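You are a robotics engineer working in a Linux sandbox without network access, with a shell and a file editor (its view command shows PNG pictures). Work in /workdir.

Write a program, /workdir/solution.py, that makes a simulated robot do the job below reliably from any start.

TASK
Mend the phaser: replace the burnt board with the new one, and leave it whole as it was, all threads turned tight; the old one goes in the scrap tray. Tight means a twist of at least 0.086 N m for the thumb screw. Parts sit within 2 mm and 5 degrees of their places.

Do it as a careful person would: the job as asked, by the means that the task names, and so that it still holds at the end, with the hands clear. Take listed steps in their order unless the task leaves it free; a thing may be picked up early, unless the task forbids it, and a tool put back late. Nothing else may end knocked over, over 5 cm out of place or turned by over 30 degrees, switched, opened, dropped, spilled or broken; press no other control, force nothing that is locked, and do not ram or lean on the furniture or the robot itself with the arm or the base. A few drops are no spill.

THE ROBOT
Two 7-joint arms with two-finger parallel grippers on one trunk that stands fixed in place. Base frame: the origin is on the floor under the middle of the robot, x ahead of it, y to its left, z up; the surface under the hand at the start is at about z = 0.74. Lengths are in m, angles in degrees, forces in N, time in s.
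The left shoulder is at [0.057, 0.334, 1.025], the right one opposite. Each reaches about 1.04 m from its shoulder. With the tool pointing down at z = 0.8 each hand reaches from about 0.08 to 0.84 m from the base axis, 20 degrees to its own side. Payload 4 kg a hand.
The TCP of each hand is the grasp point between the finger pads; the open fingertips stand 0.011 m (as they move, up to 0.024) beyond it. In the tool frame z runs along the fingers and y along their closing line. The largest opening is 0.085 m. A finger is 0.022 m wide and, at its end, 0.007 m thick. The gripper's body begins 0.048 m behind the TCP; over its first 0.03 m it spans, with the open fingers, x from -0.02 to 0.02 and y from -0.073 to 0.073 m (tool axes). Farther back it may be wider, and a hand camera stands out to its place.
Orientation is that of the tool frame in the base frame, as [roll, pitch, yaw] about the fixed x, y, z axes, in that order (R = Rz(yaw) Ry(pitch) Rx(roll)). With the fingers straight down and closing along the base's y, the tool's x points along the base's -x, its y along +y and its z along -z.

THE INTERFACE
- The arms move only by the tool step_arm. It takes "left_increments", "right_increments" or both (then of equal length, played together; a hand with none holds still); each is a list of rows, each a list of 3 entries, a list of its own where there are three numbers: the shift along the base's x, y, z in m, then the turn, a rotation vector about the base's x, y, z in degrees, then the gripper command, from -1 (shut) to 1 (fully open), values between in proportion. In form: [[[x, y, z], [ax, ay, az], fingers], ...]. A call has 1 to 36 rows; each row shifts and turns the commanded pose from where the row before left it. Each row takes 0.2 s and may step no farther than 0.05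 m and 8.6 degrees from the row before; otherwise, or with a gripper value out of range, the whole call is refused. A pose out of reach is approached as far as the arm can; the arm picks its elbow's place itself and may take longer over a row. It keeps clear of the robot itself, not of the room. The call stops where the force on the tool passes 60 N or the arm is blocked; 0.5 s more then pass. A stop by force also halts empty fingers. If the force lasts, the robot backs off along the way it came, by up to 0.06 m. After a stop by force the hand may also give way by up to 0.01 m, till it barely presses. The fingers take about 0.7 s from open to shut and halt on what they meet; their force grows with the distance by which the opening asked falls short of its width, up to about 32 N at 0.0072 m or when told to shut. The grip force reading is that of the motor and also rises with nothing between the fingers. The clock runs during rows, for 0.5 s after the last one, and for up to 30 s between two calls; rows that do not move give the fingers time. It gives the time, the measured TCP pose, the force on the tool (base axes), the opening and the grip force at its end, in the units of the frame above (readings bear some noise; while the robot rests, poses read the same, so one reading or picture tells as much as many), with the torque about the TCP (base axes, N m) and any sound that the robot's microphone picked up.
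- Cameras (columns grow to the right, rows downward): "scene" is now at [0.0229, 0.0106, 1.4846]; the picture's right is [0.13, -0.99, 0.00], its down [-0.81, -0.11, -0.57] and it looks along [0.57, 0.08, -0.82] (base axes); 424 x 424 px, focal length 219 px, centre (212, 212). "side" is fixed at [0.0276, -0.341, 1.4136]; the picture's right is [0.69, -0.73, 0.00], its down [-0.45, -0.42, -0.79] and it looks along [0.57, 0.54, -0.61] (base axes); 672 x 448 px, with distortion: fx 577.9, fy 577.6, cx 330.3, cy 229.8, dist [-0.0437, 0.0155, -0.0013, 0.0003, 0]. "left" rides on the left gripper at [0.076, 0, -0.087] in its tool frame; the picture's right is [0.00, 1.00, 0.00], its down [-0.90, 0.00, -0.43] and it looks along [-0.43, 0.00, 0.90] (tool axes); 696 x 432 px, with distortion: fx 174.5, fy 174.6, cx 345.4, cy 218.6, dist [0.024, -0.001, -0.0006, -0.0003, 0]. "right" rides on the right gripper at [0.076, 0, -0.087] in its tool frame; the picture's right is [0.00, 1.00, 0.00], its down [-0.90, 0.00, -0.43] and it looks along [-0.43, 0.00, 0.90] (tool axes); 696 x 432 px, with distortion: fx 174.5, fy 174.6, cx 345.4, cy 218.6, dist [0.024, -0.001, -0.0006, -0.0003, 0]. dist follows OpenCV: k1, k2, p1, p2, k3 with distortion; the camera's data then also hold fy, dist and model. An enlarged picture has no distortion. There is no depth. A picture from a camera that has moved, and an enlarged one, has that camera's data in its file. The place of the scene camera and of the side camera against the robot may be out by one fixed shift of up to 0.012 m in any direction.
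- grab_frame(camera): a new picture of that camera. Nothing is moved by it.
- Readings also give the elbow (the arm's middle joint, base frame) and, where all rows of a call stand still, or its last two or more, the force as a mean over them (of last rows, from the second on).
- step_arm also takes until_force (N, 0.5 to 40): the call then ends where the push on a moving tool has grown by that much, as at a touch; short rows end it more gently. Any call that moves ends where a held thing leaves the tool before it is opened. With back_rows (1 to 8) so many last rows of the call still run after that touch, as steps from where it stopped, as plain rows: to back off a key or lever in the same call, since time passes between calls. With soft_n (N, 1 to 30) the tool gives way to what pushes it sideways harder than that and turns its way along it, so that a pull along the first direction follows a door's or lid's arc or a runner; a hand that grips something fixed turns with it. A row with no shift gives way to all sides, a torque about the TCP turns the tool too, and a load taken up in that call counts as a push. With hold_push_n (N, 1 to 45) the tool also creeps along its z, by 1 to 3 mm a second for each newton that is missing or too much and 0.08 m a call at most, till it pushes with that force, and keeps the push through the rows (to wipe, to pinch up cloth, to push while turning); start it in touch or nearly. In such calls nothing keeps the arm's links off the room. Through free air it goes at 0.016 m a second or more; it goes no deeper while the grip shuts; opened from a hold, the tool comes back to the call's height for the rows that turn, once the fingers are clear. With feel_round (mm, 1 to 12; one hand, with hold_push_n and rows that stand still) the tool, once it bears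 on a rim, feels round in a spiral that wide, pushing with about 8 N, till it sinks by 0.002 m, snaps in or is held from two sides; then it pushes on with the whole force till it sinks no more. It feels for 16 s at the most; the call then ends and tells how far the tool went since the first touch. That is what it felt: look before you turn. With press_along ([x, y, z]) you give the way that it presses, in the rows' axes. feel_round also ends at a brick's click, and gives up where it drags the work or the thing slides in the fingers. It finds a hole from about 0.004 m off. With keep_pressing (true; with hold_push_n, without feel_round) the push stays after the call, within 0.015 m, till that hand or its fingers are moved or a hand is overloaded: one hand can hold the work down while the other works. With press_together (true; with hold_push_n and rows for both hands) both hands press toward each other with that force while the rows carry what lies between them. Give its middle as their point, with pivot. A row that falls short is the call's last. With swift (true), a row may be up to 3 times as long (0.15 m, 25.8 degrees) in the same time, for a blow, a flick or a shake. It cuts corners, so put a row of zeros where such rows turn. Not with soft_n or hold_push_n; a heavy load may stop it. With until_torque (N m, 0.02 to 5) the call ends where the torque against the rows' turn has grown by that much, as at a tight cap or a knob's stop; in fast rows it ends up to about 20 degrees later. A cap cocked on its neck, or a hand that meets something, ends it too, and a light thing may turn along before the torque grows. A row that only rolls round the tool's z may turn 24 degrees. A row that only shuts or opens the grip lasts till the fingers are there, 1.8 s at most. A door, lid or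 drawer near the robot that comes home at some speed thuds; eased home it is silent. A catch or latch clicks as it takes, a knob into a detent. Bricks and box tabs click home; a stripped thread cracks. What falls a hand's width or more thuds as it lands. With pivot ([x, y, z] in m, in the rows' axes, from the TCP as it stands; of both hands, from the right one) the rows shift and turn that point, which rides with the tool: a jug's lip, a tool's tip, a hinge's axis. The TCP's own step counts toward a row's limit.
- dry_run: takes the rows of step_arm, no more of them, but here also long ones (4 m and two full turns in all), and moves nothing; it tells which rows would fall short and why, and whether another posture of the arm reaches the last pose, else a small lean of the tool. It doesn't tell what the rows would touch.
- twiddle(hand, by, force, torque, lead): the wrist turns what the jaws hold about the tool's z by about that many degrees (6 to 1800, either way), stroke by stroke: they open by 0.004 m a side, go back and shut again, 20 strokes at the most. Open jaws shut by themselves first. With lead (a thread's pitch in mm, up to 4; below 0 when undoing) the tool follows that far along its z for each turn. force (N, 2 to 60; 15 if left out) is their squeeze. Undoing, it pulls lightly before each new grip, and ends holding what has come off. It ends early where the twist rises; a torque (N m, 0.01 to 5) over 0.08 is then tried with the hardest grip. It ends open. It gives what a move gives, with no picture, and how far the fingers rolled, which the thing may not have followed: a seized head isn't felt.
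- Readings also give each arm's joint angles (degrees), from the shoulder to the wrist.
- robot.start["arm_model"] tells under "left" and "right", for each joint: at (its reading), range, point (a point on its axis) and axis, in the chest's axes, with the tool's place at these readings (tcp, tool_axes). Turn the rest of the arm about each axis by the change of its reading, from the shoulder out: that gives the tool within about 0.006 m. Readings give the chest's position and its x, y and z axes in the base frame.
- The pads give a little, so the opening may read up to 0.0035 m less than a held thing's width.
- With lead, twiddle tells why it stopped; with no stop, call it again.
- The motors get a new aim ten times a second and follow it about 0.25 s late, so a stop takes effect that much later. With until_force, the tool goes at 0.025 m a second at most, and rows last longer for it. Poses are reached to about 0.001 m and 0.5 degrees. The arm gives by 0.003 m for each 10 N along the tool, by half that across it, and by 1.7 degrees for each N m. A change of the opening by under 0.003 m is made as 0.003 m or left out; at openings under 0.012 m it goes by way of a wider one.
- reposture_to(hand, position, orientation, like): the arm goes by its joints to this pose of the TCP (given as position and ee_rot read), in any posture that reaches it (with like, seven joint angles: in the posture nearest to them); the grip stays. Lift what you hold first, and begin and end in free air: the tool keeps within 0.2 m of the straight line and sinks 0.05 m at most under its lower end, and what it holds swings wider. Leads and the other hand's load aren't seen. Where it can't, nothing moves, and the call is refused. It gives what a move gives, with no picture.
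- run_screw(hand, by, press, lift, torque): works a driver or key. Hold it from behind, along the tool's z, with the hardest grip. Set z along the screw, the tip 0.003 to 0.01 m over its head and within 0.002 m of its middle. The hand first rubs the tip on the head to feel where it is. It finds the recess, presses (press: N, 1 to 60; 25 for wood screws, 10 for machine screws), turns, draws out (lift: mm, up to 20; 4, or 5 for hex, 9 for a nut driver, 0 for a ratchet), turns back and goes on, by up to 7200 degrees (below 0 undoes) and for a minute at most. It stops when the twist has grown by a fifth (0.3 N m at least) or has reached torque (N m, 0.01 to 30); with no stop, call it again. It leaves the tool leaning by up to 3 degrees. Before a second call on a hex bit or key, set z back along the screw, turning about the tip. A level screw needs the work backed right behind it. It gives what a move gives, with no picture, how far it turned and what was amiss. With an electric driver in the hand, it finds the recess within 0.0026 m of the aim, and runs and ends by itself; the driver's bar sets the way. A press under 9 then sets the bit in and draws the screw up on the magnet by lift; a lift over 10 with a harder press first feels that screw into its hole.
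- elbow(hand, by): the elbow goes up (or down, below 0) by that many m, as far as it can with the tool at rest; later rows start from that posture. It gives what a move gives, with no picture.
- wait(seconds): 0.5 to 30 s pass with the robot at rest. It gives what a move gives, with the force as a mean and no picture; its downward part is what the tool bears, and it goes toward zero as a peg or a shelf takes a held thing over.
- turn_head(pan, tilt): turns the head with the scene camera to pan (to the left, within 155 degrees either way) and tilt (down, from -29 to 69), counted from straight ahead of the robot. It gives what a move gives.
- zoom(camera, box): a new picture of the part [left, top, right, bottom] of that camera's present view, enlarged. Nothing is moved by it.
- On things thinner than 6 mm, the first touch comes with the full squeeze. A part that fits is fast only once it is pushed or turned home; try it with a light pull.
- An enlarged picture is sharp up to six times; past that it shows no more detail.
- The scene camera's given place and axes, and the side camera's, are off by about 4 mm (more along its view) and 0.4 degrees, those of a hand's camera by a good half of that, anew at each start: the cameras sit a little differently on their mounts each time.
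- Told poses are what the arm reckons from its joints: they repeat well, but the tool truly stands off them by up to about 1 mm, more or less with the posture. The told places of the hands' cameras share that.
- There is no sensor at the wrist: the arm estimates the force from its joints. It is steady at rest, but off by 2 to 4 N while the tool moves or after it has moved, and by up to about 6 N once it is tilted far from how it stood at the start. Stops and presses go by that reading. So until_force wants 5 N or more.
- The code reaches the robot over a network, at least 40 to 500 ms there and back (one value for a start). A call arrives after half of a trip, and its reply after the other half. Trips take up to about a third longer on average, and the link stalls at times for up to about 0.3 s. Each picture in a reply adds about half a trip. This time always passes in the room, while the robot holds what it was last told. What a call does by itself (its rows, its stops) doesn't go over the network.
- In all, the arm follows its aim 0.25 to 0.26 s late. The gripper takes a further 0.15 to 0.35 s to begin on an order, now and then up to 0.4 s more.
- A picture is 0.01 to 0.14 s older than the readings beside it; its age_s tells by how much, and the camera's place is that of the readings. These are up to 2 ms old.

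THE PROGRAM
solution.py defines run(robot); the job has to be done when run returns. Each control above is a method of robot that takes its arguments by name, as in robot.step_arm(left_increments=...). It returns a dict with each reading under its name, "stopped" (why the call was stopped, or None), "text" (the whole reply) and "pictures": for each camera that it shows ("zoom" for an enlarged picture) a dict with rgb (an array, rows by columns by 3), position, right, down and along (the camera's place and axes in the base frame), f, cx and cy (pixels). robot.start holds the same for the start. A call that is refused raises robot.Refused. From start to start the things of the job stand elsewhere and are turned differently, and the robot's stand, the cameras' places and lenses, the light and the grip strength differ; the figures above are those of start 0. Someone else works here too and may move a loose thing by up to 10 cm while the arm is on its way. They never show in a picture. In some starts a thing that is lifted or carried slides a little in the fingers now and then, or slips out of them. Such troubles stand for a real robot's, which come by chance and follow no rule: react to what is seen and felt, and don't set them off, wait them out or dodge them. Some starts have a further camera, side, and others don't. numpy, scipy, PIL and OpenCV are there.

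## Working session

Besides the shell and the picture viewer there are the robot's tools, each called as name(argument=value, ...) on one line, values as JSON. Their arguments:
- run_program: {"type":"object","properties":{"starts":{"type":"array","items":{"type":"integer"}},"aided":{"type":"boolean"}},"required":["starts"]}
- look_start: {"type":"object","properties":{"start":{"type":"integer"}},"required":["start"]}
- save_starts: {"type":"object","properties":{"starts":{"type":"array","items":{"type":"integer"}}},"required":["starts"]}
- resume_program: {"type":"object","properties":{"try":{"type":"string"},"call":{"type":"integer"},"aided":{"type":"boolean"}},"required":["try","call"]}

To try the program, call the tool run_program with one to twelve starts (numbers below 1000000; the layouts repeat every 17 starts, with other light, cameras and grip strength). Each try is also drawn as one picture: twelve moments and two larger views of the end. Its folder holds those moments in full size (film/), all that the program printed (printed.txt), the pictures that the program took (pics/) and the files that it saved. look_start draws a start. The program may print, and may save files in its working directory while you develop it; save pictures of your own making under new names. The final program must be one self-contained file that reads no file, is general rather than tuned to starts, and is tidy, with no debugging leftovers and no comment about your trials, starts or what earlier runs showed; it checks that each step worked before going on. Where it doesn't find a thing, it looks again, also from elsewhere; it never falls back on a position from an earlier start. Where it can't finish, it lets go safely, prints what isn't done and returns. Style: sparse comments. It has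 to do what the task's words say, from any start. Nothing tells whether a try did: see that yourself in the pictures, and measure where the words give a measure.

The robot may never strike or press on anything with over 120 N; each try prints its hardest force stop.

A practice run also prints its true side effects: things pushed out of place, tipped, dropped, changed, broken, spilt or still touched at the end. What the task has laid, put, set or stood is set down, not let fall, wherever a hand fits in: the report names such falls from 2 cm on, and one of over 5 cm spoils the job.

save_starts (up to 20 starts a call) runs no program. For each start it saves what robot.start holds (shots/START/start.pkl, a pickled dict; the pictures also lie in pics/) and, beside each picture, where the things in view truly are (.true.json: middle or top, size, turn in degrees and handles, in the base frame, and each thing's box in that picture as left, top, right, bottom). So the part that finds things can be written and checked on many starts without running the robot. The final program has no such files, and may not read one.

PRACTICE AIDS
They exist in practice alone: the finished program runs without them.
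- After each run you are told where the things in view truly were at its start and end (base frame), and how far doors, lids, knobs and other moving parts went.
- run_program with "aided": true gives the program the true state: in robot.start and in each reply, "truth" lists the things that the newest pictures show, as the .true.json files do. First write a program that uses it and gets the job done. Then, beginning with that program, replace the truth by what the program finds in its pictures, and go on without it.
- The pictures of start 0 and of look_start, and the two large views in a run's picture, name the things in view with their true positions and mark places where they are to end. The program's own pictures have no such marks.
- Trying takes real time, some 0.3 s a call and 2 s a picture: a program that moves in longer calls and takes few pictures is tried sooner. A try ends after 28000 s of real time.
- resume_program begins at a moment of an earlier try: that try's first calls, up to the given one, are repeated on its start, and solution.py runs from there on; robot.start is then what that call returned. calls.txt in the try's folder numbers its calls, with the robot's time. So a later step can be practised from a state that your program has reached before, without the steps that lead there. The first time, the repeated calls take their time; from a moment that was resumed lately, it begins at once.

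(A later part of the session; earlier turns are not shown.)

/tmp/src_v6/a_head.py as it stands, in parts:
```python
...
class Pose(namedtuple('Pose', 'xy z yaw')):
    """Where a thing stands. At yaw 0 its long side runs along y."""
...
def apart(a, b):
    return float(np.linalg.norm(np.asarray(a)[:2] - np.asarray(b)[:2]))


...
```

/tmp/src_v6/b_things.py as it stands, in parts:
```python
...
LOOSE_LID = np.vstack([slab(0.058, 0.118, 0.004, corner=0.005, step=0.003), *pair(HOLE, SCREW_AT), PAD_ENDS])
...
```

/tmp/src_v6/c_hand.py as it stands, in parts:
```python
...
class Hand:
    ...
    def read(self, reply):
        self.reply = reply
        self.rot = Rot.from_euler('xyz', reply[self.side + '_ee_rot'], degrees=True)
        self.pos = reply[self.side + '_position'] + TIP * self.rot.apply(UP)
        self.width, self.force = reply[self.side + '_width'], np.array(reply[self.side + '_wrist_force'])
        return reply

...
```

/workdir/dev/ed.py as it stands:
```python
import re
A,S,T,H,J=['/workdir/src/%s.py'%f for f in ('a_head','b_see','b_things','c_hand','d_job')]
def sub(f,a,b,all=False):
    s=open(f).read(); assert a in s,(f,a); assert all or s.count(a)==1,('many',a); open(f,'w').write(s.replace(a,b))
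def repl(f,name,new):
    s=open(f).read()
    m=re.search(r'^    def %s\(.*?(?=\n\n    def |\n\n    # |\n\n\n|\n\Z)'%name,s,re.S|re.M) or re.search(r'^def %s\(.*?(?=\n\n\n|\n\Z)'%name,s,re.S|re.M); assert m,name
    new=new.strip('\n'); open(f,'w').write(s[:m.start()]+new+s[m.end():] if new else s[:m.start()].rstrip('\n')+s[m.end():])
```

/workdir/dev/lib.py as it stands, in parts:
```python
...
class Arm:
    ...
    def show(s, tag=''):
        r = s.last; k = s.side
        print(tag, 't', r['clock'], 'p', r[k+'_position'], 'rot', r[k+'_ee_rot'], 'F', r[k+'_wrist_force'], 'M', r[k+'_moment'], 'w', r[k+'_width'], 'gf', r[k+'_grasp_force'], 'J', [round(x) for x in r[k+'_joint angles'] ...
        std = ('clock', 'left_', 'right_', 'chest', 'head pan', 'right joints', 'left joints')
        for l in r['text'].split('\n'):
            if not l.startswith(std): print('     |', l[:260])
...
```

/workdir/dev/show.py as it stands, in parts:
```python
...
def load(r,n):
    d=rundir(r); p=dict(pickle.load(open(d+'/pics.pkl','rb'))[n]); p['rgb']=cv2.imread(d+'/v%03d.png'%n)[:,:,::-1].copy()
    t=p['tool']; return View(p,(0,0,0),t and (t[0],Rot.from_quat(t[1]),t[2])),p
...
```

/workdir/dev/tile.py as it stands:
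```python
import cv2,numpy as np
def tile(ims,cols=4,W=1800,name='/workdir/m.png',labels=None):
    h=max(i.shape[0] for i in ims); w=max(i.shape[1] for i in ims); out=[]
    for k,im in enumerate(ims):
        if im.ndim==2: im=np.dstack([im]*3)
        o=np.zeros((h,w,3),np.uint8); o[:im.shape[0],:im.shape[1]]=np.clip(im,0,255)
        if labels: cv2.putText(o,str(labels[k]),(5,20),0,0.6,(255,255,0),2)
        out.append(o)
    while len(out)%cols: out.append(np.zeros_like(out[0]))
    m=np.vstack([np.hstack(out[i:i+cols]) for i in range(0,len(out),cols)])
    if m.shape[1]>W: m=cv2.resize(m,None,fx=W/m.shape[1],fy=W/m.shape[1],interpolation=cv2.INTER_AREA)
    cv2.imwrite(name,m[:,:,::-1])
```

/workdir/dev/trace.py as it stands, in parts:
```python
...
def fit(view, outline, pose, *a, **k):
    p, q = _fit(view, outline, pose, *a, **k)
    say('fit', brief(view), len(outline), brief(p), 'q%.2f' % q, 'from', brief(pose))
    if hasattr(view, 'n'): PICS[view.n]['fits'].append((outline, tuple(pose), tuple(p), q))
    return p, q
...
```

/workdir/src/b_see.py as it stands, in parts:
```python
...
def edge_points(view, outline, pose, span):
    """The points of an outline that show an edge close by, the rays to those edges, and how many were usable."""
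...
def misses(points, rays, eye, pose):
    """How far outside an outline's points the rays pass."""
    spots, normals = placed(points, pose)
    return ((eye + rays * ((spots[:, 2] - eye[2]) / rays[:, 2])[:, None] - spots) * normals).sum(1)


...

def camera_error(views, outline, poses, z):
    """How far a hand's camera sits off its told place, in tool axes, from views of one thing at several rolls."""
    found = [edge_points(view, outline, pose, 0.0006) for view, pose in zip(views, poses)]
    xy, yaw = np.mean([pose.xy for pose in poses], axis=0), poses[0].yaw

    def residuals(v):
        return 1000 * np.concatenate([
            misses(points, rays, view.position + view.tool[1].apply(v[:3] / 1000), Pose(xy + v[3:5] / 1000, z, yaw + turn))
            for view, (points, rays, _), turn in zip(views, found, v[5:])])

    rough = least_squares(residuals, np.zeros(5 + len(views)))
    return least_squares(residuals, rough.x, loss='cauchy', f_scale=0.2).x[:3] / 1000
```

run_program(starts=[87,97,99,100,101,102,103,104,105,106,107,108])

```text
start 87: the program ran to its end; ended at 409 s after 137 calls; force stops 0; side effects: none; picture: runs/072_start87/film.png
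truly, at the start (base frame, m): back plate middle [0.55, -0.06, 0.813], turned -90.0 degrees; new board middle [0.309, 0.004, 0.752], turned -45.0 degrees; thumb screw middle [0.55, -0.007, 0.813], turned -90.0 degrees; thumb screw middle [0.55, -0.112, 0.813], turned -90.0 degrees; scrap top [0.612, -0.243, 0.744], turned -90.0 degrees; bone top nut middle [0.515, 0.351, 0.753], turned 0.0 degrees; phaser pedal middle [0.55, -0.06, 0.783], turned -90.0 degrees; pole piece middle [0.532, -0.346, 0.759], turned -90.0 degrees; pole piece middle [0.532, -0.378, 0.759], turned -90.0 degrees; screw block middle [0.505, -0.23, 0.749], turned -90.0 degrees; pole piece middle [0.568, -0.346, 0.759], turned -90.0 degrees; bush washer middle [0.533, 0.399, 0.757], turned -90.0 degrees; bush nut middle [0.495, 0.399, 0.752], turned -39.0 degrees; pole piece middle [0.532, -0.41, 0.759], turned -90.0 degrees; pole piece middle [0.568, -0.378, 0.759], turned -90.0 degrees; pole piece middle [0.568, -0.41, 0.759], turned -90.0 degrees
truly, at the end (base frame, m): back plate middle [0.403, -0.084, 0.748], turned -90.0 degrees; new board middle [0.309, 0.004, 0.752], turned -45.0 degrees; thumb screw middle [0.506, -0.208, 0.759], turned 105.0 degrees; thumb screw middle [0.506, -0.253, 0.759], turned 77.0 degrees; burnt board middle [0.551, -0.045, 0.792], turned -90.0 degrees; scrap top [0.612, -0.243, 0.744], turned -90.0 degrees; bush nut middle [0.495, 0.399, 0.752], turned -39.0 degrees; bone top nut middle [0.515, 0.351, 0.753], turned 0.0 degrees; bush nut middle [0.495, 0.441, 0.752], turned -56.0 degrees; pole piece middle [0.532, -0.346, 0.759], turned -90.0 degrees; pole piece middle [0.532, -0.378, 0.759], turned -90.0 degrees; ukulele neck middle [0.41, 0.548, 0.767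], turned -90.0 degrees; pole piece middle [0.532, -0.41, 0.759], turned -90.0 degrees; bush washer middle [0.533, 0.399, 0.757], turned -90.0 degrees; pole piece middle [0.532, -0.442, 0.759], turned -90.0 degrees; bush nut middle [0.495, 0.483, 0.752], turned -73.0 degrees
Stopped: the open pedal can't be made out. Not done: scrapping the burnt board, fitting the new board, putting the plate on, tightening the left screw, tightening the right screw.
ran through at 409 s

start 97: the program ran to its end; ended at 872 s after 352 calls; force stops 0; side effects: none; picture: runs/072_start97/film.png
truly, at the start (base frame, m): back plate middle [0.6, -0.06, 0.813], turned -90.0 degrees; new board middle [0.681, 0.182, 0.752], turned 56.0 degrees; thumb screw middle [0.6, -0.007, 0.813], turned -90.0 degrees; thumb screw middle [0.6, -0.112, 0.813], turned -90.0 degrees; scrap top [0.662, -0.243, 0.744], turned -90.0 degrees; pole piece middle [0.582, -0.346, 0.759], turned -90.0 degrees; screw block middle [0.555, -0.23, 0.749], turned -90.0 degrees; pole piece middle [0.582, -0.378, 0.759], turned -90.0 degrees; pole piece middle [0.618, -0.346, 0.759], turned -90.0 degrees; pole piece middle [0.582, -0.41, 0.759], turned -90.0 degrees; pole piece middle [0.618, -0.378, 0.759], turned -90.0 degrees; pole piece middle [0.582, -0.442, 0.759], turned -90.0 degrees; pole block middle [0.6, -0.394, 0.748], turned -90.0 degrees; pole piece middle [0.618, -0.41, 0.759], turned -90.0 degrees; phaser pedal middle [0.6, -0.06, 0.783], turned -90.0 degrees; pole piece middle [0.618, -0.442, 0.759], turned -90.0 degrees
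truly, at the end (base frame, m): back plate middle [0.6, -0.059, 0.813], turned -90.0 degrees; new board middle [0.6, -0.045, 0.792], turned -90.0 degrees; thumb screw middle [0.599, -0.007, 0.813], turned 57.0 degrees; thumb screw middle [0.6, -0.112, 0.813], turned 47.0 degrees; burnt board middle [0.659, -0.243, 0.756], turned -90.0 degrees; scrap top [0.662, -0.243, 0.744], turned -90.0 degrees; ukulele neck middle [0.46, 0.548, 0.767], turned -90.0 degrees; bush nut middle [0.545, 0.399, 0.752], turned -39.0 degrees; bush nut middle [0.545, 0.441, 0.752], turned -56.0 degrees; bone top nut middle [0.565, 0.351, 0.753], turned 0.0 degrees; neck stand middle [0.46, 0.532, 0.748], turned -90.0 degrees; pole piece middle [0.582, -0.346, 0.759], turned -90.0 degrees; pole piece middle [0.582, -0.378, 0.759], turned -90.0 degrees; pole piece middle [0.582, -0.41, 0.759], turned -90.0 degrees; bush washer middle [0.583, 0.399, 0.757], turned -90.0 degrees; bush nut middle [0.545, 0.483, 0.752], turned -73.0 degrees
ran through at 872 s

start 99: the program ran to its end; ended at 925 s after 360 calls; force stops 0; side effects: none; picture: runs/072_start99/film.png
truly, at the start (base frame, m): back plate middle [0.6, -0.01, 0.813], turned -90.0 degrees; new board middle [0.578, 0.141, 0.752], turned 51.0 degrees; thumb screw middle [0.6, 0.043, 0.813], turned -90.0 degrees; thumb screw middle [0.6, -0.062, 0.813], turned -90.0 degrees; scrap top [0.662, -0.193, 0.744], turned -90.0 degrees; phaser pedal middle [0.6, -0.01, 0.783], turned -90.0 degrees; bone top nut middle [0.565, 0.401, 0.753], turned 0.0 degrees; bush nut middle [0.545, 0.449, 0.752], turned -39.0 degrees; screw block middle [0.555, -0.18, 0.749], turned -90.0 degrees; bush washer middle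 [0.583, 0.449, 0.757], turned -90.0 degrees; pole piece middle [0.582, -0.296, 0.759], turned -90.0 degrees; pole piece middle [0.582, -0.328, 0.759], turned -90.0 degrees; pole piece middle [0.618, -0.296, 0.759], turned -90.0 degrees; bush nut middle [0.545, 0.491, 0.752], turned -56.0 degrees; pole piece middle [0.582, -0.36, 0.759], turned -90.0 degrees; bush washer middle [0.583, 0.491, 0.757], turned -90.0 degrees
truly, at the end (base frame, m): back plate middle [0.599, -0.01, 0.813], turned -90.0 degrees; new board middle [0.6, 0.004, 0.792], turned -90.0 degrees; thumb screw middle [0.599, 0.043, 0.813], turned 49.0 degrees; thumb screw middle [0.6, -0.062, 0.813], turned 49.0 degrees; burnt board middle [0.661, -0.192, 0.756], turned -90.0 degrees; scrap top [0.662, -0.193, 0.744], turned -90.0 degrees; bush nut middle [0.545, 0.449, 0.752], turned -39.0 degrees; bone top nut middle [0.565, 0.401, 0.753], turned 0.0 degrees; pole piece middle [0.582, -0.36, 0.759], turned -90.0 degrees; pole piece middle [0.582, -0.392, 0.759], turned -90.0 degrees; pole piece middle [0.582, -0.328, 0.759], turned -90.0 degrees; pole piece middle [0.582, -0.296, 0.759], turned -90.0 degrees; bush nut middle [0.545, 0.491, 0.752], turned -56.0 degrees; ukulele neck middle [0.46, 0.598, 0.767], turned -90.0 degrees; bush washer middle [0.583, 0.449, 0.757], turned -90.0 degrees; pole block middle [0.6, -0.344, 0.748], turned -90.0 degrees
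ran through at 925 s

start 100: the program ran to its end; ended at 968 s after 369 calls; force stops 0; side effects: none; picture: runs/072_start100/film.png
truly, at the start (base frame, m): back plate middle [0.6, -0.01, 0.813], turned -90.0 degrees; new board middle [0.655, 0.186, 0.752], turned -120.0 degrees; thumb screw middle [0.6, 0.043, 0.813], turned -90.0 degrees; thumb screw middle [0.6, -0.062, 0.813], turned -90.0 degrees; scrap top [0.662, -0.193, 0.744], turned -90.0 degrees; screw block middle [0.555, -0.18, 0.749], turned -90.0 degrees; phaser pedal middle [0.6, -0.01, 0.783], turned -90.0 degrees; pole piece middle [0.582, -0.296, 0.759], turned -90.0 degrees; pole piece middle [0.582, -0.328, 0.759], turned -90.0 degrees; pole piece middle [0.618, -0.296, 0.759], turned -90.0 degrees; scrap tray middle [0.662, -0.193, 0.751], turned -90.0 degrees; pole piece middle [0.618, -0.328, 0.759], turned -90.0 degrees; pole piece middle [0.582, -0.36, 0.759], turned -90.0 degrees; pole block middle [0.6, -0.344, 0.748], turned -90.0 degrees; pole piece middle [0.618, -0.36, 0.759], turned -90.0 degrees; pole piece middle [0.582, -0.392, 0.759], turned -90.0 degrees
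truly, at the end (base frame, m): back plate middle [0.599, -0.01, 0.813], turned -90.0 degrees; new board middle [0.599, 0.004, 0.792], turned -89.0 degrees; thumb screw middle [0.599, 0.043, 0.813], turned 52.0 degrees; thumb screw middle [0.6, -0.062, 0.813], turned 34.0 degrees; burnt board middle [0.66, -0.192, 0.756], turned -90.0 degrees; scrap top [0.662, -0.193, 0.744], turned -90.0 degrees; bush nut middle [0.545, 0.449, 0.752], turned -39.0 degrees; bone top nut middle [0.565, 0.401, 0.753], turned 0.0 degrees; pole piece middle [0.582, -0.36, 0.759], turned -90.0 degrees; pole piece middle [0.582, -0.392, 0.759], turned -90.0 degrees; pole piece middle [0.582, -0.328, 0.759], turned -90.0 degrees; pole piece middle [0.582, -0.296, 0.759], turned -90.0 degrees; bush nut middle [0.545, 0.491, 0.752], turned -56.0 degrees; ukulele neck middle [0.46, 0.598, 0.767], turned -90.0 degrees; bush washer middle [0.583, 0.449, 0.757], turned -90.0 degrees; pole block middle [0.6, -0.344, 0.748], turned -90.0 degrees
ran through at 968 s

start 101: the program ran to its end; ended at 873 s after 356 calls; force stops 0; side effects: none; picture: runs/072_start101/film.png
truly, at the start (base frame, m): back plate middle [0.55, -0.01, 0.813], turned -90.0 degrees; new board middle [0.43, 0.026, 0.752], turned 76.0 degrees; thumb screw middle [0.55, 0.043, 0.813], turned -90.0 degrees; thumb screw middle [0.55, -0.062, 0.813], turned -90.0 degrees; scrap top [0.612, -0.193, 0.744], turned -90.0 degrees; pole piece middle [0.532, -0.296, 0.759], turned -90.0 degrees; pole piece middle [0.532, -0.328, 0.759], turned -90.0 degrees; pole piece middle [0.568, -0.296, 0.759], turned -90.0 degrees; screw block middle [0.505, -0.18, 0.749], turned -90.0 degrees; pole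 piece middle [0.568, -0.328, 0.759], turned -90.0 degrees; pole piece middle [0.532, -0.36, 0.759], turned -90.0 degrees; pole piece middle [0.568, -0.36, 0.759], turned -90.0 degrees; pole block middle [0.55, -0.344, 0.748], turned -90.0 degrees; pole piece middle [0.532, -0.392, 0.759], turned -90.0 degrees; pole piece middle [0.568, -0.392, 0.759], turned -90.0 degrees; scrap tray middle [0.612, -0.193, 0.751], turned -90.0 degrees
truly, at the end (base frame, m): back plate middle [0.55, -0.009, 0.813], turned -89.0 degrees; new board middle [0.55, 0.005, 0.792], turned -90.0 degrees; thumb screw middle [0.549, 0.043, 0.813], turned 38.0 degrees; thumb screw middle [0.55, -0.062, 0.813], turned 35.0 degrees; burnt board middle [0.61, -0.193, 0.756], turned -90.0 degrees; scrap top [0.612, -0.193, 0.744], turned -90.0 degrees; bone top nut middle [0.515, 0.401, 0.753], turned 0.0 degrees; pole piece middle [0.532, -0.36, 0.759], turned -90.0 degrees; bush nut middle [0.495, 0.449, 0.752], turned -39.0 degrees; pole piece middle [0.532, -0.392, 0.759], turned -90.0 degrees; pole piece middle [0.532, -0.328, 0.759], turned -90.0 degrees; pole piece middle [0.532, -0.296, 0.759], turned -90.0 degrees; bush washer middle [0.533, 0.449, 0.757], turned -90.0 degrees; bush nut middle [0.495, 0.491, 0.752], turned -56.0 degrees; pole piece middle [0.568, -0.36, 0.759], turned -90.0 degrees; pole block middle [0.55, -0.344, 0.748], turned -90.0 degrees
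ran through at 873 s

start 102: the program ran to its end; ended at 959 s after 362 calls; force stops 0; side effects: none; picture: runs/072_start102/film.png
truly, at the start (base frame, m): back plate middle [0.55, 0.04, 0.813], turned -90.0 degrees; new board middle [0.582, 0.253, 0.752], turned 123.0 degrees; thumb screw middle [0.55, 0.093, 0.813], turned -90.0 degrees; thumb screw middle [0.55, -0.013, 0.813], turned -90.0 degrees; scrap top [0.612, -0.143, 0.744], turned -90.0 degrees; screw block middle [0.505, -0.13, 0.749], turned -90.0 degrees; phaser pedal middle [0.55, 0.04, 0.783], turned -90.0 degrees; pole piece middle [0.532, -0.246, 0.759], turned -90.0 degrees; pole piece middle [0.568, -0.246, 0.759], turned -90.0 degrees; pole piece middle [0.532, -0.278, 0.759], turned -90.0 degrees; scrap tray middle [0.612, -0.143, 0.751], turned -90.0 degrees; pole piece middle [0.568, -0.278, 0.759], turned -90.0 degrees; pole piece middle [0.532, -0.31, 0.759], turned -90.0 degrees; pole block middle [0.55, -0.294, 0.748], turned -90.0 degrees; bone top nut middle [0.515, 0.451, 0.753], turned 0.0 degrees; pole piece middle [0.568, -0.31, 0.759], turned -90.0 degrees
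truly, at the end (base frame, m): back plate middle [0.549, 0.04, 0.813], turned -90.0 degrees; new board middle [0.55, 0.054, 0.792], turned -90.0 degrees; thumb screw middle [0.549, 0.092, 0.813], turned 50.0 degrees; thumb screw middle [0.55, -0.013, 0.813], turned 37.0 degrees; burnt board middle [0.61, -0.143, 0.756], turned -90.0 degrees; scrap top [0.612, -0.143, 0.744], turned -90.0 degrees; pole piece middle [0.532, -0.342, 0.759], turned -90.0 degrees; pole piece middle [0.532, -0.31, 0.759], turned -90.0 degrees; bone top nut middle [0.515, 0.451, 0.753], turned 0.0 degrees; pole piece middle [0.532, -0.278, 0.759], turned -90.0 degrees; bush nut middle [0.495, 0.499, 0.752], turned -39.0 degrees; pole piece middle [0.532, -0.246, 0.759], turned -90.0 degrees; pole piece middle [0.568, -0.342, 0.759], turned -90.0 degrees; pole piece middle [0.568, -0.31, 0.759], turned -90.0 degrees; pole block middle [0.55, -0.294, 0.748], turned -90.0 degrees; pole piece middle [0.568, -0.278, 0.759], turned -90.0 degrees
ran through at 959 s

start 103: the program ran to its end; ended at 1013 s after 403 calls; force stops 0; side effects: none; picture: runs/072_start103/film.png
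truly, at the start (base frame, m): back plate middle [0.65, -0.06, 0.813], turned -90.0 degrees; new board middle [0.7, 0.105, 0.752], turned -19.0 degrees; thumb screw middle [0.65, -0.007, 0.813], turned -90.0 degrees; thumb screw middle [0.65, -0.112, 0.813], turned -90.0 degrees; scrap top [0.712, -0.243, 0.744], turned -90.0 degrees; screw block middle [0.605, -0.23, 0.749], turned -90.0 degrees; phaser pedal middle [0.65, -0.06, 0.783], turned -90.0 degrees; pole piece middle [0.632, -0.346, 0.759], turned -90.0 degrees; pole piece middle [0.632, -0.378, 0.759], turned -90.0 degrees; pole piece middle [0.668, -0.346, 0.759], turned -90.0 degrees; scrap tray middle [0.712, -0.243, 0.751], turned -90.0 degrees; pole piece middle [0.668, -0.378, 0.759], turned -90.0 degrees; pole piece middle [0.632, -0.41, 0.759], turned -90.0 degrees; pole block middle [0.65, -0.394, 0.748], turned -90.0 degrees; pole piece middle [0.668, -0.41, 0.759], turned -90.0 degrees; pole piece middle [0.632, -0.442, 0.759], turned -90.0 degrees
truly, at the end (base frame, m): back plate middle [0.65, -0.059, 0.813], turned -90.0 degrees; new board middle [0.65, -0.046, 0.792], turned -90.0 degrees; thumb screw middle [0.649, -0.007, 0.813], turned 46.0 degrees; thumb screw middle [0.65, -0.112, 0.813], turned 35.0 degrees; burnt board middle [0.711, -0.243, 0.756], turned -90.0 degrees; scrap top [0.712, -0.243, 0.744], turned -90.0 degrees; ukulele neck middle [0.51, 0.548, 0.767], turned -90.0 degrees; neck stand middle [0.51, 0.532, 0.748], turned -90.0 degrees; bush nut middle [0.595, 0.399, 0.752], turned -39.0 degrees; bush nut middle [0.595, 0.441, 0.752], turned -56.0 degrees; bone top nut middle [0.615, 0.351, 0.753], turned 0.0 degrees; bush nut middle [0.595, 0.483, 0.752],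 turned -73.0 degrees; pole piece middle [0.632, -0.346, 0.759], turned -90.0 degrees; pole piece middle [0.632, -0.378, 0.759], turned -90.0 degrees; bush washer middle [0.633, 0.399, 0.757], turned -90.0 degrees; fittings board middle [0.615, 0.435, 0.748], turned -90.0 degrees
ran through at 1013 s

start 104: the program ran to its end; ended at 901 s after 345 calls; force stops 0; side effects: none; picture: runs/072_start104/film.png
truly, at the start (base frame, m): back plate middle [0.55, -0.06, 0.813], turned -90.0 degrees; new board middle [0.309, 0.004, 0.752], turned -45.0 degrees; thumb screw middle [0.55, -0.007, 0.813], turned -90.0 degrees; thumb screw middle [0.55, -0.112, 0.813], turned -90.0 degrees; scrap top [0.612, -0.243, 0.744], turned -90.0 degrees; screw block middle [0.505, -0.23, 0.749], turned -90.0 degrees; pole piece middle [0.532, -0.346, 0.759], turned -90.0 degrees; pole piece middle [0.568, -0.346, 0.759], turned -90.0 degrees; pole piece middle [0.532, -0.378, 0.759], turned -90.0 degrees; pole piece middle [0.568, -0.378, 0.759], turned -90.0 degrees; phaser pedal middle [0.55, -0.06, 0.783], turned -90.0 degrees; scrap tray middle [0.612, -0.243, 0.751], turned -90.0 degrees; pole piece middle [0.532, -0.41, 0.759], turned -90.0 degrees; pole block middle [0.55, -0.394, 0.748], turned -90.0 degrees; pole piece middle [0.568, -0.41, 0.759], turned -90.0 degrees; pole piece middle [0.532, -0.442, 0.759], turned -90.0 degrees
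truly, at the end (base frame, m): back plate middle [0.549, -0.06, 0.813], turned -90.0 degrees; new board middle [0.549, -0.045, 0.792], turned -90.0 degrees; thumb screw middle [0.549, -0.007, 0.813], turned 48.0 degrees; thumb screw middle [0.55, -0.112, 0.813], turned 36.0 degrees; burnt board middle [0.61, -0.242, 0.756], turned -90.0 degrees; scrap top [0.612, -0.243, 0.744], turned -90.0 degrees; bush nut middle [0.495, 0.399, 0.752], turned -39.0 degrees; bone top nut middle [0.515, 0.351, 0.753], turned 0.0 degrees; bush nut middle [0.495, 0.441, 0.752], turned -56.0 degrees; pole piece middle [0.532, -0.346, 0.759], turned -90.0 degrees; pole piece middle [0.532, -0.378, 0.759], turned -90.0 degrees; ukulele neck middle [0.41, 0.548, 0.767], turned -90.0 degrees; pole piece middle [0.532, -0.41, 0.759], turned -90.0 degrees; bush washer middle [0.533, 0.399, 0.757], turned -90.0 degrees; pole piece middle [0.532, -0.442, 0.759], turned -90.0 degrees; bush nut middle [0.495, 0.483, 0.752], turned -73.0 degrees
ran through at 901 s

start 105: the program ran to its end; ended at 1000 s after 361 calls; force stops 0; side effects: none; picture: runs/072_start105/film.png
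truly, at the start (base frame, m): back plate middle [0.6, -0.01, 0.813], turned -90.0 degrees; new board middle [0.663, 0.225, 0.752], turned -143.0 degrees; thumb screw middle [0.6, 0.043, 0.813], turned -90.0 degrees; thumb screw middle [0.6, -0.062, 0.813], turned -90.0 degrees; scrap top [0.662, -0.193, 0.744], turned -90.0 degrees; phaser pedal middle [0.6, -0.01, 0.783], turned -90.0 degrees; screw block middle [0.555, -0.18, 0.749], turned -90.0 degrees; pole piece middle [0.582, -0.296, 0.759], turned -90.0 degrees; bone top nut middle [0.565, 0.401, 0.753], turned 0.0 degrees; pole piece middle [0.582, -0.328, 0.759], turned -90.0 degrees; pole piece middle [0.618, -0.296, 0.759], turned -90.0 degrees; scrap tray middle [0.662, -0.193, 0.751], turned -90.0 degrees; pole piece middle [0.618, -0.328, 0.759], turned -90.0 degrees; pole piece middle [0.582, -0.36, 0.759], turned -90.0 degrees; bush nut middle [0.545, 0.449, 0.752], turned -39.0 degrees; bush washer middle [0.583, 0.449, 0.757], turned -90.0 degrees
truly, at the end (base frame, m): back plate middle [0.6, -0.01, 0.813], turned -90.0 degrees; new board middle [0.599, 0.004, 0.792], turned -90.0 degrees; thumb screw middle [0.599, 0.043, 0.813], turned 44.0 degrees; thumb screw middle [0.6, -0.062, 0.813], turned 23.0 degrees; burnt board middle [0.66, -0.192, 0.756], turned -90.0 degrees; scrap top [0.662, -0.193, 0.744], turned -90.0 degrees; bush nut middle [0.545, 0.449, 0.752], turned -39.0 degrees; bone top nut middle [0.565, 0.401, 0.753], turned 0.0 degrees; pole piece middle [0.582, -0.36, 0.759], turned -90.0 degrees; pole piece middle [0.582, -0.392, 0.759], turned -90.0 degrees; pole piece middle [0.582, -0.328, 0.759], turned -90.0 degrees; pole piece middle [0.582, -0.296, 0.759], turned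 -90.0 degrees; bush nut middle [0.545, 0.491, 0.752], turned -56.0 degrees; ukulele neck middle [0.46, 0.598, 0.767], turned -90.0 degrees; bush washer middle [0.583, 0.449, 0.757], turned -90.0 degrees; pole block middle [0.6, -0.344, 0.748], turned -90.0 degrees
ran through at 1000 s

start 106: the program ran to its end; ended at 923 s after 371 calls; force stops 0; side effects: none; picture: runs/072_start106/film.png
truly, at the start (base frame, m): back plate middle [0.7, -0.06, 0.813], turned -90.0 degrees; new board middle [0.589, 0.098, 0.752], turned 140.0 degrees; thumb screw middle [0.7, -0.007, 0.813], turned -90.0 degrees; thumb screw middle [0.7, -0.112, 0.813], turned -90.0 degrees; scrap top [0.762, -0.243, 0.744], turned -90.0 degrees; screw block middle [0.655, -0.23, 0.749], turned -90.0 degrees; pole piece middle [0.682, -0.346, 0.759], turned -90.0 degrees; pole piece middle [0.682, -0.378, 0.759], turned -90.0 degrees; pole piece middle [0.682, -0.41, 0.759], turned -90.0 degrees; phaser pedal middle [0.7, -0.06, 0.783], turned -90.0 degrees; pole piece middle [0.718, -0.346, 0.759], turned -90.0 degrees; pole piece middle [0.718, -0.378, 0.759], turned -90.0 degrees; pole piece middle [0.682, -0.442, 0.759], turned -90.0 degrees; pole block middle [0.7, -0.394, 0.748], turned -90.0 degrees; pole piece middle [0.718, -0.41, 0.759], turned -90.0 degrees; pole piece middle [0.718, -0.442, 0.759], turned -90.0 degrees
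truly, at the end (base frame, m): back plate middle [0.7, -0.059, 0.813], turned -90.0 degrees; new board middle [0.7, -0.045, 0.792], turned -89.0 degrees; thumb screw middle [0.699, -0.007, 0.813], turned 56.0 degrees; thumb screw middle [0.7, -0.112, 0.813], turned 34.0 degrees; burnt board middle [0.76, -0.242, 0.756], turned -90.0 degrees; scrap top [0.762, -0.243, 0.744], turned -90.0 degrees; ukulele neck middle [0.56, 0.548, 0.767], turned -90.0 degrees; neck stand middle [0.56, 0.532, 0.748], turned -90.0 degrees; bush nut middle [0.645, 0.399, 0.752], turned -39.0 degrees; bush nut middle [0.645, 0.441, 0.752], turned -56.0 degrees; bone top nut middle [0.665, 0.351, 0.753], turned 0.0 degrees; bush nut middle [0.645, 0.483, 0.752], turned -73.0 degrees; pole piece middle [0.682, -0.346, 0.759], turned -90.0 degrees; pole piece middle [0.682, -0.378, 0.759], turned -90.0 degrees; pole piece middle [0.682, -0.41, 0.759], turned -90.0 degrees; bush washer middle [0.683, 0.399, 0.757], turned -90.0 degrees
ran through at 923 s

start 107: the program ran to its end; ended at 867 s after 357 calls; force stops 0; side effects: none; picture: runs/072_start107/film.png
truly, at the start (base frame, m): back plate middle [0.55, -0.01, 0.813], turned -90.0 degrees; new board middle [0.44, 0.178, 0.752], turned -11.0 degrees; thumb screw middle [0.55, 0.043, 0.813], turned -90.0 degrees; thumb screw middle [0.55, -0.062, 0.813], turned -90.0 degrees; scrap top [0.612, -0.193, 0.744], turned -90.0 degrees; pole piece middle [0.532, -0.296, 0.759], turned -90.0 degrees; phaser pedal middle [0.55, -0.01, 0.783], turned -90.0 degrees; screw block middle [0.505, -0.18, 0.749], turned -90.0 degrees; pole piece middle [0.568, -0.296, 0.759], turned -90.0 degrees; pole piece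 middle [0.532, -0.328, 0.759], turned -90.0 degrees; pole piece middle [0.568, -0.328, 0.759], turned -90.0 degrees; pole piece middle [0.532, -0.36, 0.759], turned -90.0 degrees; pole piece middle [0.568, -0.36, 0.759], turned -90.0 degrees; pole block middle [0.55, -0.344, 0.748], turned -90.0 degrees; scrap tray middle [0.612, -0.193, 0.751], turned -90.0 degrees; pole piece middle [0.532, -0.392, 0.759], turned -90.0 degrees
truly, at the end (base frame, m): back plate middle [0.55, -0.009, 0.813], turned -90.0 degrees; new board middle [0.549, 0.004, 0.792], turned -90.0 degrees; thumb screw middle [0.549, 0.043, 0.813], turned 44.0 degrees; thumb screw middle [0.55, -0.062, 0.813], turned 27.0 degrees; burnt board middle [0.61, -0.193, 0.756], turned -90.0 degrees; scrap top [0.612, -0.193, 0.744], turned -90.0 degrees; bone top nut middle [0.515, 0.401, 0.753], turned 0.0 degrees; pole piece middle [0.532, -0.36, 0.759], turned -90.0 degrees; bush nut middle [0.495, 0.449, 0.752], turned -39.0 degrees; pole piece middle [0.532, -0.328, 0.759], turned -90.0 degrees; pole piece middle [0.532, -0.392, 0.759], turned -90.0 degrees; pole piece middle [0.532, -0.296, 0.759], turned -90.0 degrees; bush washer middle [0.533, 0.449, 0.757], turned -90.0 degrees; bush nut middle [0.495, 0.491, 0.752], turned -56.0 degrees; pole piece middle [0.568, -0.36, 0.759], turned -90.0 degrees; pole block middle [0.55, -0.344, 0.748], turned -90.0 degrees
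ran through at 867 s

start 108: the program ran to its end; ended at 1083 s after 367 calls; force stops 0; side effects: none; picture: runs/072_start108/film.png
truly, at the start (base frame, m): back plate middle [0.65, 0.04, 0.813], turned -90.0 degrees; new board middle [0.488, 0.091, 0.752], turned 104.0 degrees; thumb screw middle [0.65, 0.093, 0.813], turned -90.0 degrees; thumb screw middle [0.65, -0.012, 0.813], turned -90.0 degrees; scrap top [0.712, -0.143, 0.744], turned -90.0 degrees; screw block middle [0.605, -0.13, 0.749], turned -90.0 degrees; pole piece middle [0.632, -0.246, 0.759], turned -90.0 degrees; pole piece middle [0.632, -0.278, 0.759], turned -90.0 degrees; phaser pedal middle [0.65, 0.04, 0.783], turned -90.0 degrees; pole piece middle [0.668, -0.246, 0.759], turned -90.0 degrees; pole piece middle [0.632, -0.31, 0.759], turned -90.0 degrees; pole piece middle [0.668, -0.278, 0.759], turned -90.0 degrees
truly, at the end (base frame, m): back plate middle [0.65, 0.041, 0.813], turned -90.0 degrees; new board middle [0.65, 0.055, 0.792], turned -90.0 degrees; thumb screw middle [0.649, 0.093, 0.813], turned 137.0 degrees; thumb screw middle [0.649, -0.012, 0.813], turned 25.0 degrees; burnt board middle [0.71, -0.143, 0.756], turned -90.0 degrees; scrap top [0.712, -0.143, 0.744], turned -90.0 degrees; pole piece middle [0.632, -0.342, 0.759], turned -90.0 degrees; pole piece middle [0.632, -0.31, 0.759], turned -90.0 degrees; bone top nut middle [0.615, 0.451, 0.753], turned 0.0 degrees; bush nut middle [0.595, 0.499, 0.752], turned -39.0 degrees; pole piece middle [0.632, -0.278, 0.759], turned -90.0 degrees; pole piece middle [0.632, -0.246, 0.759], turned -90.0 degrees; bush nut middle [0.595, 0.541, 0.752], turned -56.0 degrees; pole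 piece middle [0.668, -0.342, 0.759], turned -90.0 degrees; bush washer middle [0.633, 0.499, 0.757], turned -90.0 degrees; pole block middle [0.65, -0.294, 0.748], turned -90.0 degrees
ran through at 1083 s
```

```bash
cd /workdir; grep -E "camera_error|fit v.* (118|2[0-9][0-9]) |PROBED" runs/072_start87/log.txt | cut -c1-170; echo; grep -A1 -h "see_case" runs/071_start87/log.txt | grep fit | cut -c1-140;  for d in runs/070_* runs/072_*; do echo $d $(grep -A1 -h "see_case" $d/log.txt | grep -o "q[01]\.[0-9]*"); done; n=$(grep -A3 see_case runs/072_start87/log.txt | grep -o "fit v[0-9]*" | cut -c6- | tr '\n' ' '); python dev/show.py c2 072_start87 $n
```

```text
   29 #18    fit v2 118 <550.6 -58.9 812.7 y-0.1> q0.81 from <550.9 -58.8 811.5 y0.0>
   29 #18    fit v3 118 <549.7 -60.5 812.9 y-0.0> q0.75 from <549.7 -60.6 811.5 y0.0>
   29 #18    camera_error (v2 v3)  (<550.6 -58.9 812.7 y-0.1> <549.7 -60.5 812.9 y-0.0>) 0.8115 -> [-0.0004 0.0008 0.0013]
   31 #20     fit v4 118 <550.1 -59.9 811.5 y-0.0> q0.70 from <549.4 -60.0 811.5 y0.0>
   42 #25    PROBED 0.5 l z 820.5 lean [-0.1 -0. ] [17, 66, -64, 58, 56, 83, 113]
   59 #33    fit v5 118 <550.6 -56.2 813.6 y0.5> q0.74 from <550.1 -56.0 811.5 y0.0>
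   59 #33    fit v6 118 <550.4 -62.0 811.2 y0.3> q0.69 from <549.5 -62.0 811.5 y0.0>
   59 #33    camera_error (v5 v6)  (<550.6 -56.2 813.6 y0.5> <550.4 -62.0 811.2 y0.3>) 0.8115 -> [-0.0002 0.0028 0.0015]
   61 #35     fit v7 118 <550.0 -58.9 811.5 y0.2> q0.42 from <549.2 -59.0 811.5 y0.0>
   72 #40    PROBED -1.0 r z 820.5 lean [-0.2  0.2] [2, 57, -57, 76, 48, 72, 118]
  195 #62     fit v10 280 <505.9 -229.3 758.0 y0.1> q0.58 from <505.6 -229.9 758.0 y0.0>
  337 #95     fit v14 280 <506.4 -229.4 758.0 y0.1> q0.64 from <506.3 -229.4 758.0 y0.0>
  367 #113    fit v17 118 <551.0 -58.2 811.5 y-0.2> q0.47 from <550.0 -58.3 811.5 y0.0>
  398 #130     fit v18 244 <550.4 -59.1 807.5 y0.3> q0.31 from <550.0 -58.9 807.5 y0.2>
  400 #132     fit v19 244 <551.3 -58.4 807.5 y0.2> q0.48 from <550.0 -58.9 807.5 y0.2>
  402 #134     fit v20 244 <551.1 -58.1 807.5 y0.1> q0.46 from <550.0 -58.9 807.5 y0.2>

  393 #124     fit v18 244 <551.2 -58.7 807.5 y0.3> q0.70 from <550.1 -59.1 807.5 y0.2>
  454 #154     fit v22 244 <551.3 -58.7 807.5 y0.3> q0.70 from <551.2 -58.7 807.5 y0.3>
  729 #276     fit v35 244 <549.9 -59.0 807.5 y0.4> q0.49 from <551.3 -58.7 807.5 y0.3>
  817 #327    fit v40 244 <550.0 -59.7 807.5 y0.3> q0.48 from <549.9 -58.6 807.5 y0.6>
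runs/070_start86 q0.64
runs/070_start87
runs/070_start88 q0.70
runs/070_start89 q0.77 q0.83 q0.74 q0.82
runs/070_start90 q0.70 q0.70 q0.67 q0.70
runs/070_start91 q0.77 q0.77 q0.73 q0.73
runs/070_start92 q0.80 q0.66 q0.84
runs/070_start93 q0.76 q0.80 q0.77
runs/070_start94 q0.69 q0.83 q0.82
runs/070_start95 q0.66 q0.72 q0.68
runs/070_start96 q0.61 q0.74 q0.77
runs/070_start98
runs/072_start100 q0.66
runs/072_start101 q0.78 q0.66 q0.73
runs/072_start102 q0.67
runs/072_start103 q0.81
runs/072_start104 q0.77 q0.75 q0.77
runs/072_start105 q0.68
runs/072_start106 q0.77 q0.78 q0.71
runs/072_start107 q0.63 q0.78 q0.77
runs/072_start108 q0.73 q0.69 q0.82
runs/072_start87 q0.31
runs/072_start97 q0.72
runs/072_start99 q0.75 q0.76 q0.79
```

View /workdir/m.png

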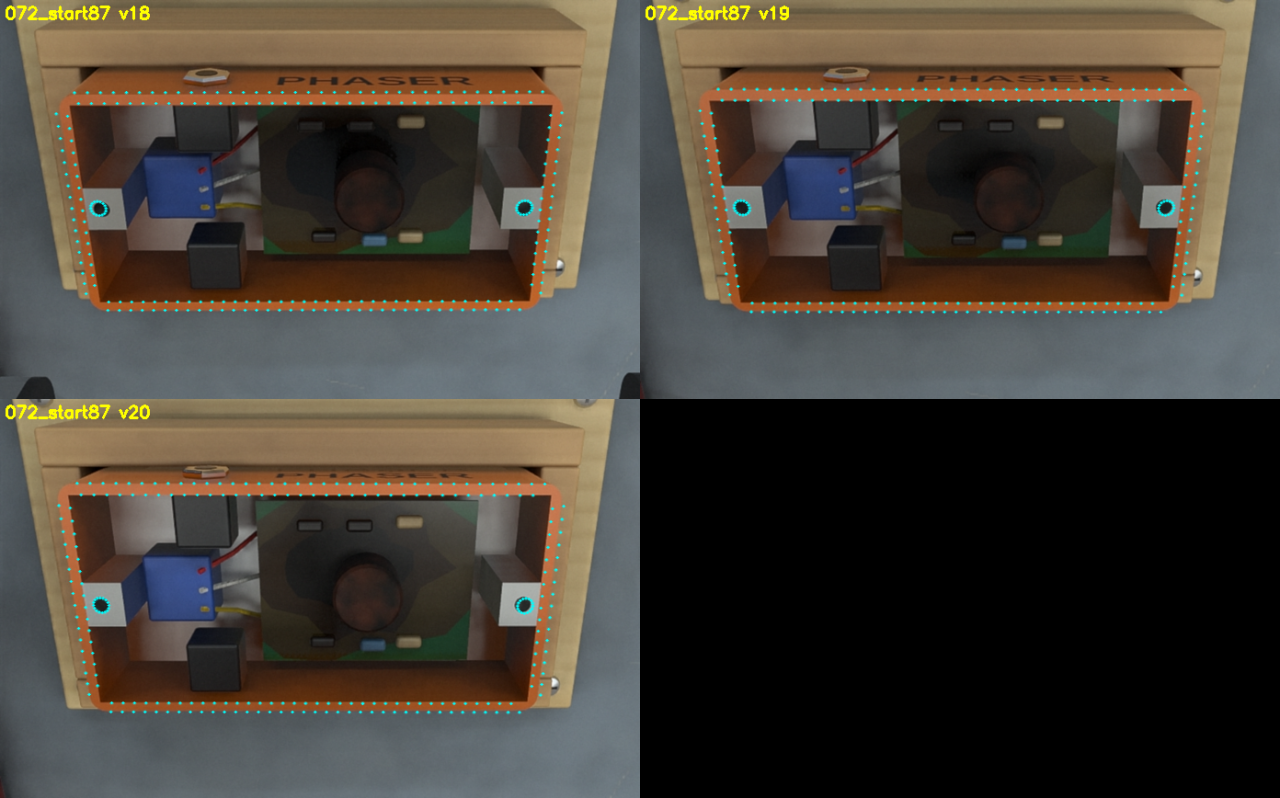

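```bash
cd /workdir; cat > /tmp/e4.py <<'E'
exec(open('/workdir/dev/ed.py').read())
repl(S,'camera_error','''
def camera_error(views, outline, poses, z):
    """How far a hand's camera sits off its told place, in tool axes, from a rolled and an unrolled view of one thing.
    The arm's told height varies with the roll, so only the unrolled view is tied to the thing's height."""
    found = [edge_points(view, outline, pose, 0.0006) for view, pose in zip(views, poses)]
    xy, yaw = np.mean([pose.xy for pose in poses], axis=0), poses[0].yaw

    def residuals(v):
        return 1000 * np.concatenate([
            misses(points, rays, view.position + view.tool[1].apply(v[:3] / 1000), Pose(xy + v[3:5] / 1000, height, yaw + turn))
            for view, (points, rays, _), height, turn in zip(views, found, (z + v[5] / 1000, z), v[6:])])

    rough = least_squares(residuals, np.zeros(8))
    return least_squares(residuals, rough.x, loss='cauchy', f_scale=0.2).x[:3] / 1000
''')
E
cat > /tmp/tc.py <<'E'
import sys,time,re; sys.argv=['x']; 
exec(open('/workdir/dev/show.py').read().split("if __name__")[0])
res={}
for d in sorted(glob.glob('/workdir/runs/07[012]*_start*')):
    P=pickle.load(open(d+'/pics.pkl','rb')); r=d.split('/')[-1]
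    for k in range(min(len(P),70)):
        for o,g,f,q in P[k]['fits']:
            if len(o) in (244,280,118,len(LOOSE_LID)) and k>6 and P[k]['tool'][2]>(0.01 if len(o)==280 else 0.048) and abs(f[1]-g[1])<1e-9:
                v,p=load(r,k); t=time.time(); pose,share=fit(v,o,Pose(*g),0.004 if len(o)==244 else 0.003,3 if len(o)==244 else 2,0.003)
                res.setdefault(len(o),[]).append((q,share,*(pose.xy-f[0])*1000,(pose.z-f[1])*1000,time.time()-t))
                if share<0.6 or apart(pose.xy,f[0])>0.0005: print(r,k,len(o),np.array(res[len(o)][-1]))
for n,a in res.items(): a=np.array(a); print(n,len(a),'mean',a.mean(0),'sd',a.std(0),'min',a.min(0))
E
python /tmp/e4.py; python /tmp/tc.py
```

```text
070_start96 16 244 [ 0.61  0.59 -0.02  0.01  0.06  0.09]
070_start98 14 280 [ 0.48  0.5  -0.06  0.06  0.16  0.03]
070_start98 18 280 [ 0.42  0.45 -0.07  0.05  0.19  0.03]
070_start98 20 280 [ 0.43  0.5  -0.16  0.2   0.39  0.04]
070_start98 22 280 [ 0.39  0.53 -0.24  2.9   0.31  0.04]
070_start98 24 280 [ 0.47  0.54 -0.1   0.32  0.26  0.04]
070_start98 26 280 [ 0.51  0.56 -0.09 -0.13  0.29  0.04]
072_start87 7 118 [ 0.42  0.67  0.49 -0.24 -1.94  0.03]
072_start87 10 280 [ 0.58  0.77  0.59 -0.13 -1.63  0.03]
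072_start87 18 244 [ 0.31  0.71  0.83  0.34 -1.4   0.1 ]
118 72 mean [ 0.72  0.78  0.04 -0.01 -0.13  0.03] sd [0.1  0.07 0.11 0.04 0.38 0.  ] min [ 0.42  0.65 -0.17 -0.24 -1.94  0.03]
280 88 mean [ 0.71  0.76  0.02  0.05 -0.06  0.04] sd [0.1  0.09 0.13 0.31 0.36 0.  ] min [ 0.39  0.45 -0.28 -0.13 -1.63  0.03]
244 81 mean [ 0.7   0.77  0.04 -0.01 -0.1   0.09] sd [0.1  0.06 0.15 0.09 0.37 0.02] min [ 0.31  0.59 -0.31 -0.4  -1.4   0.08]
276 27 mean [ 0.68  0.75  0.03 -0.01 -0.08  0.05] sd [0.1  0.08 0.12 0.02 0.32 0.01] min [ 0.51  0.62 -0.26 -0.08 -0.72  0.04]
```

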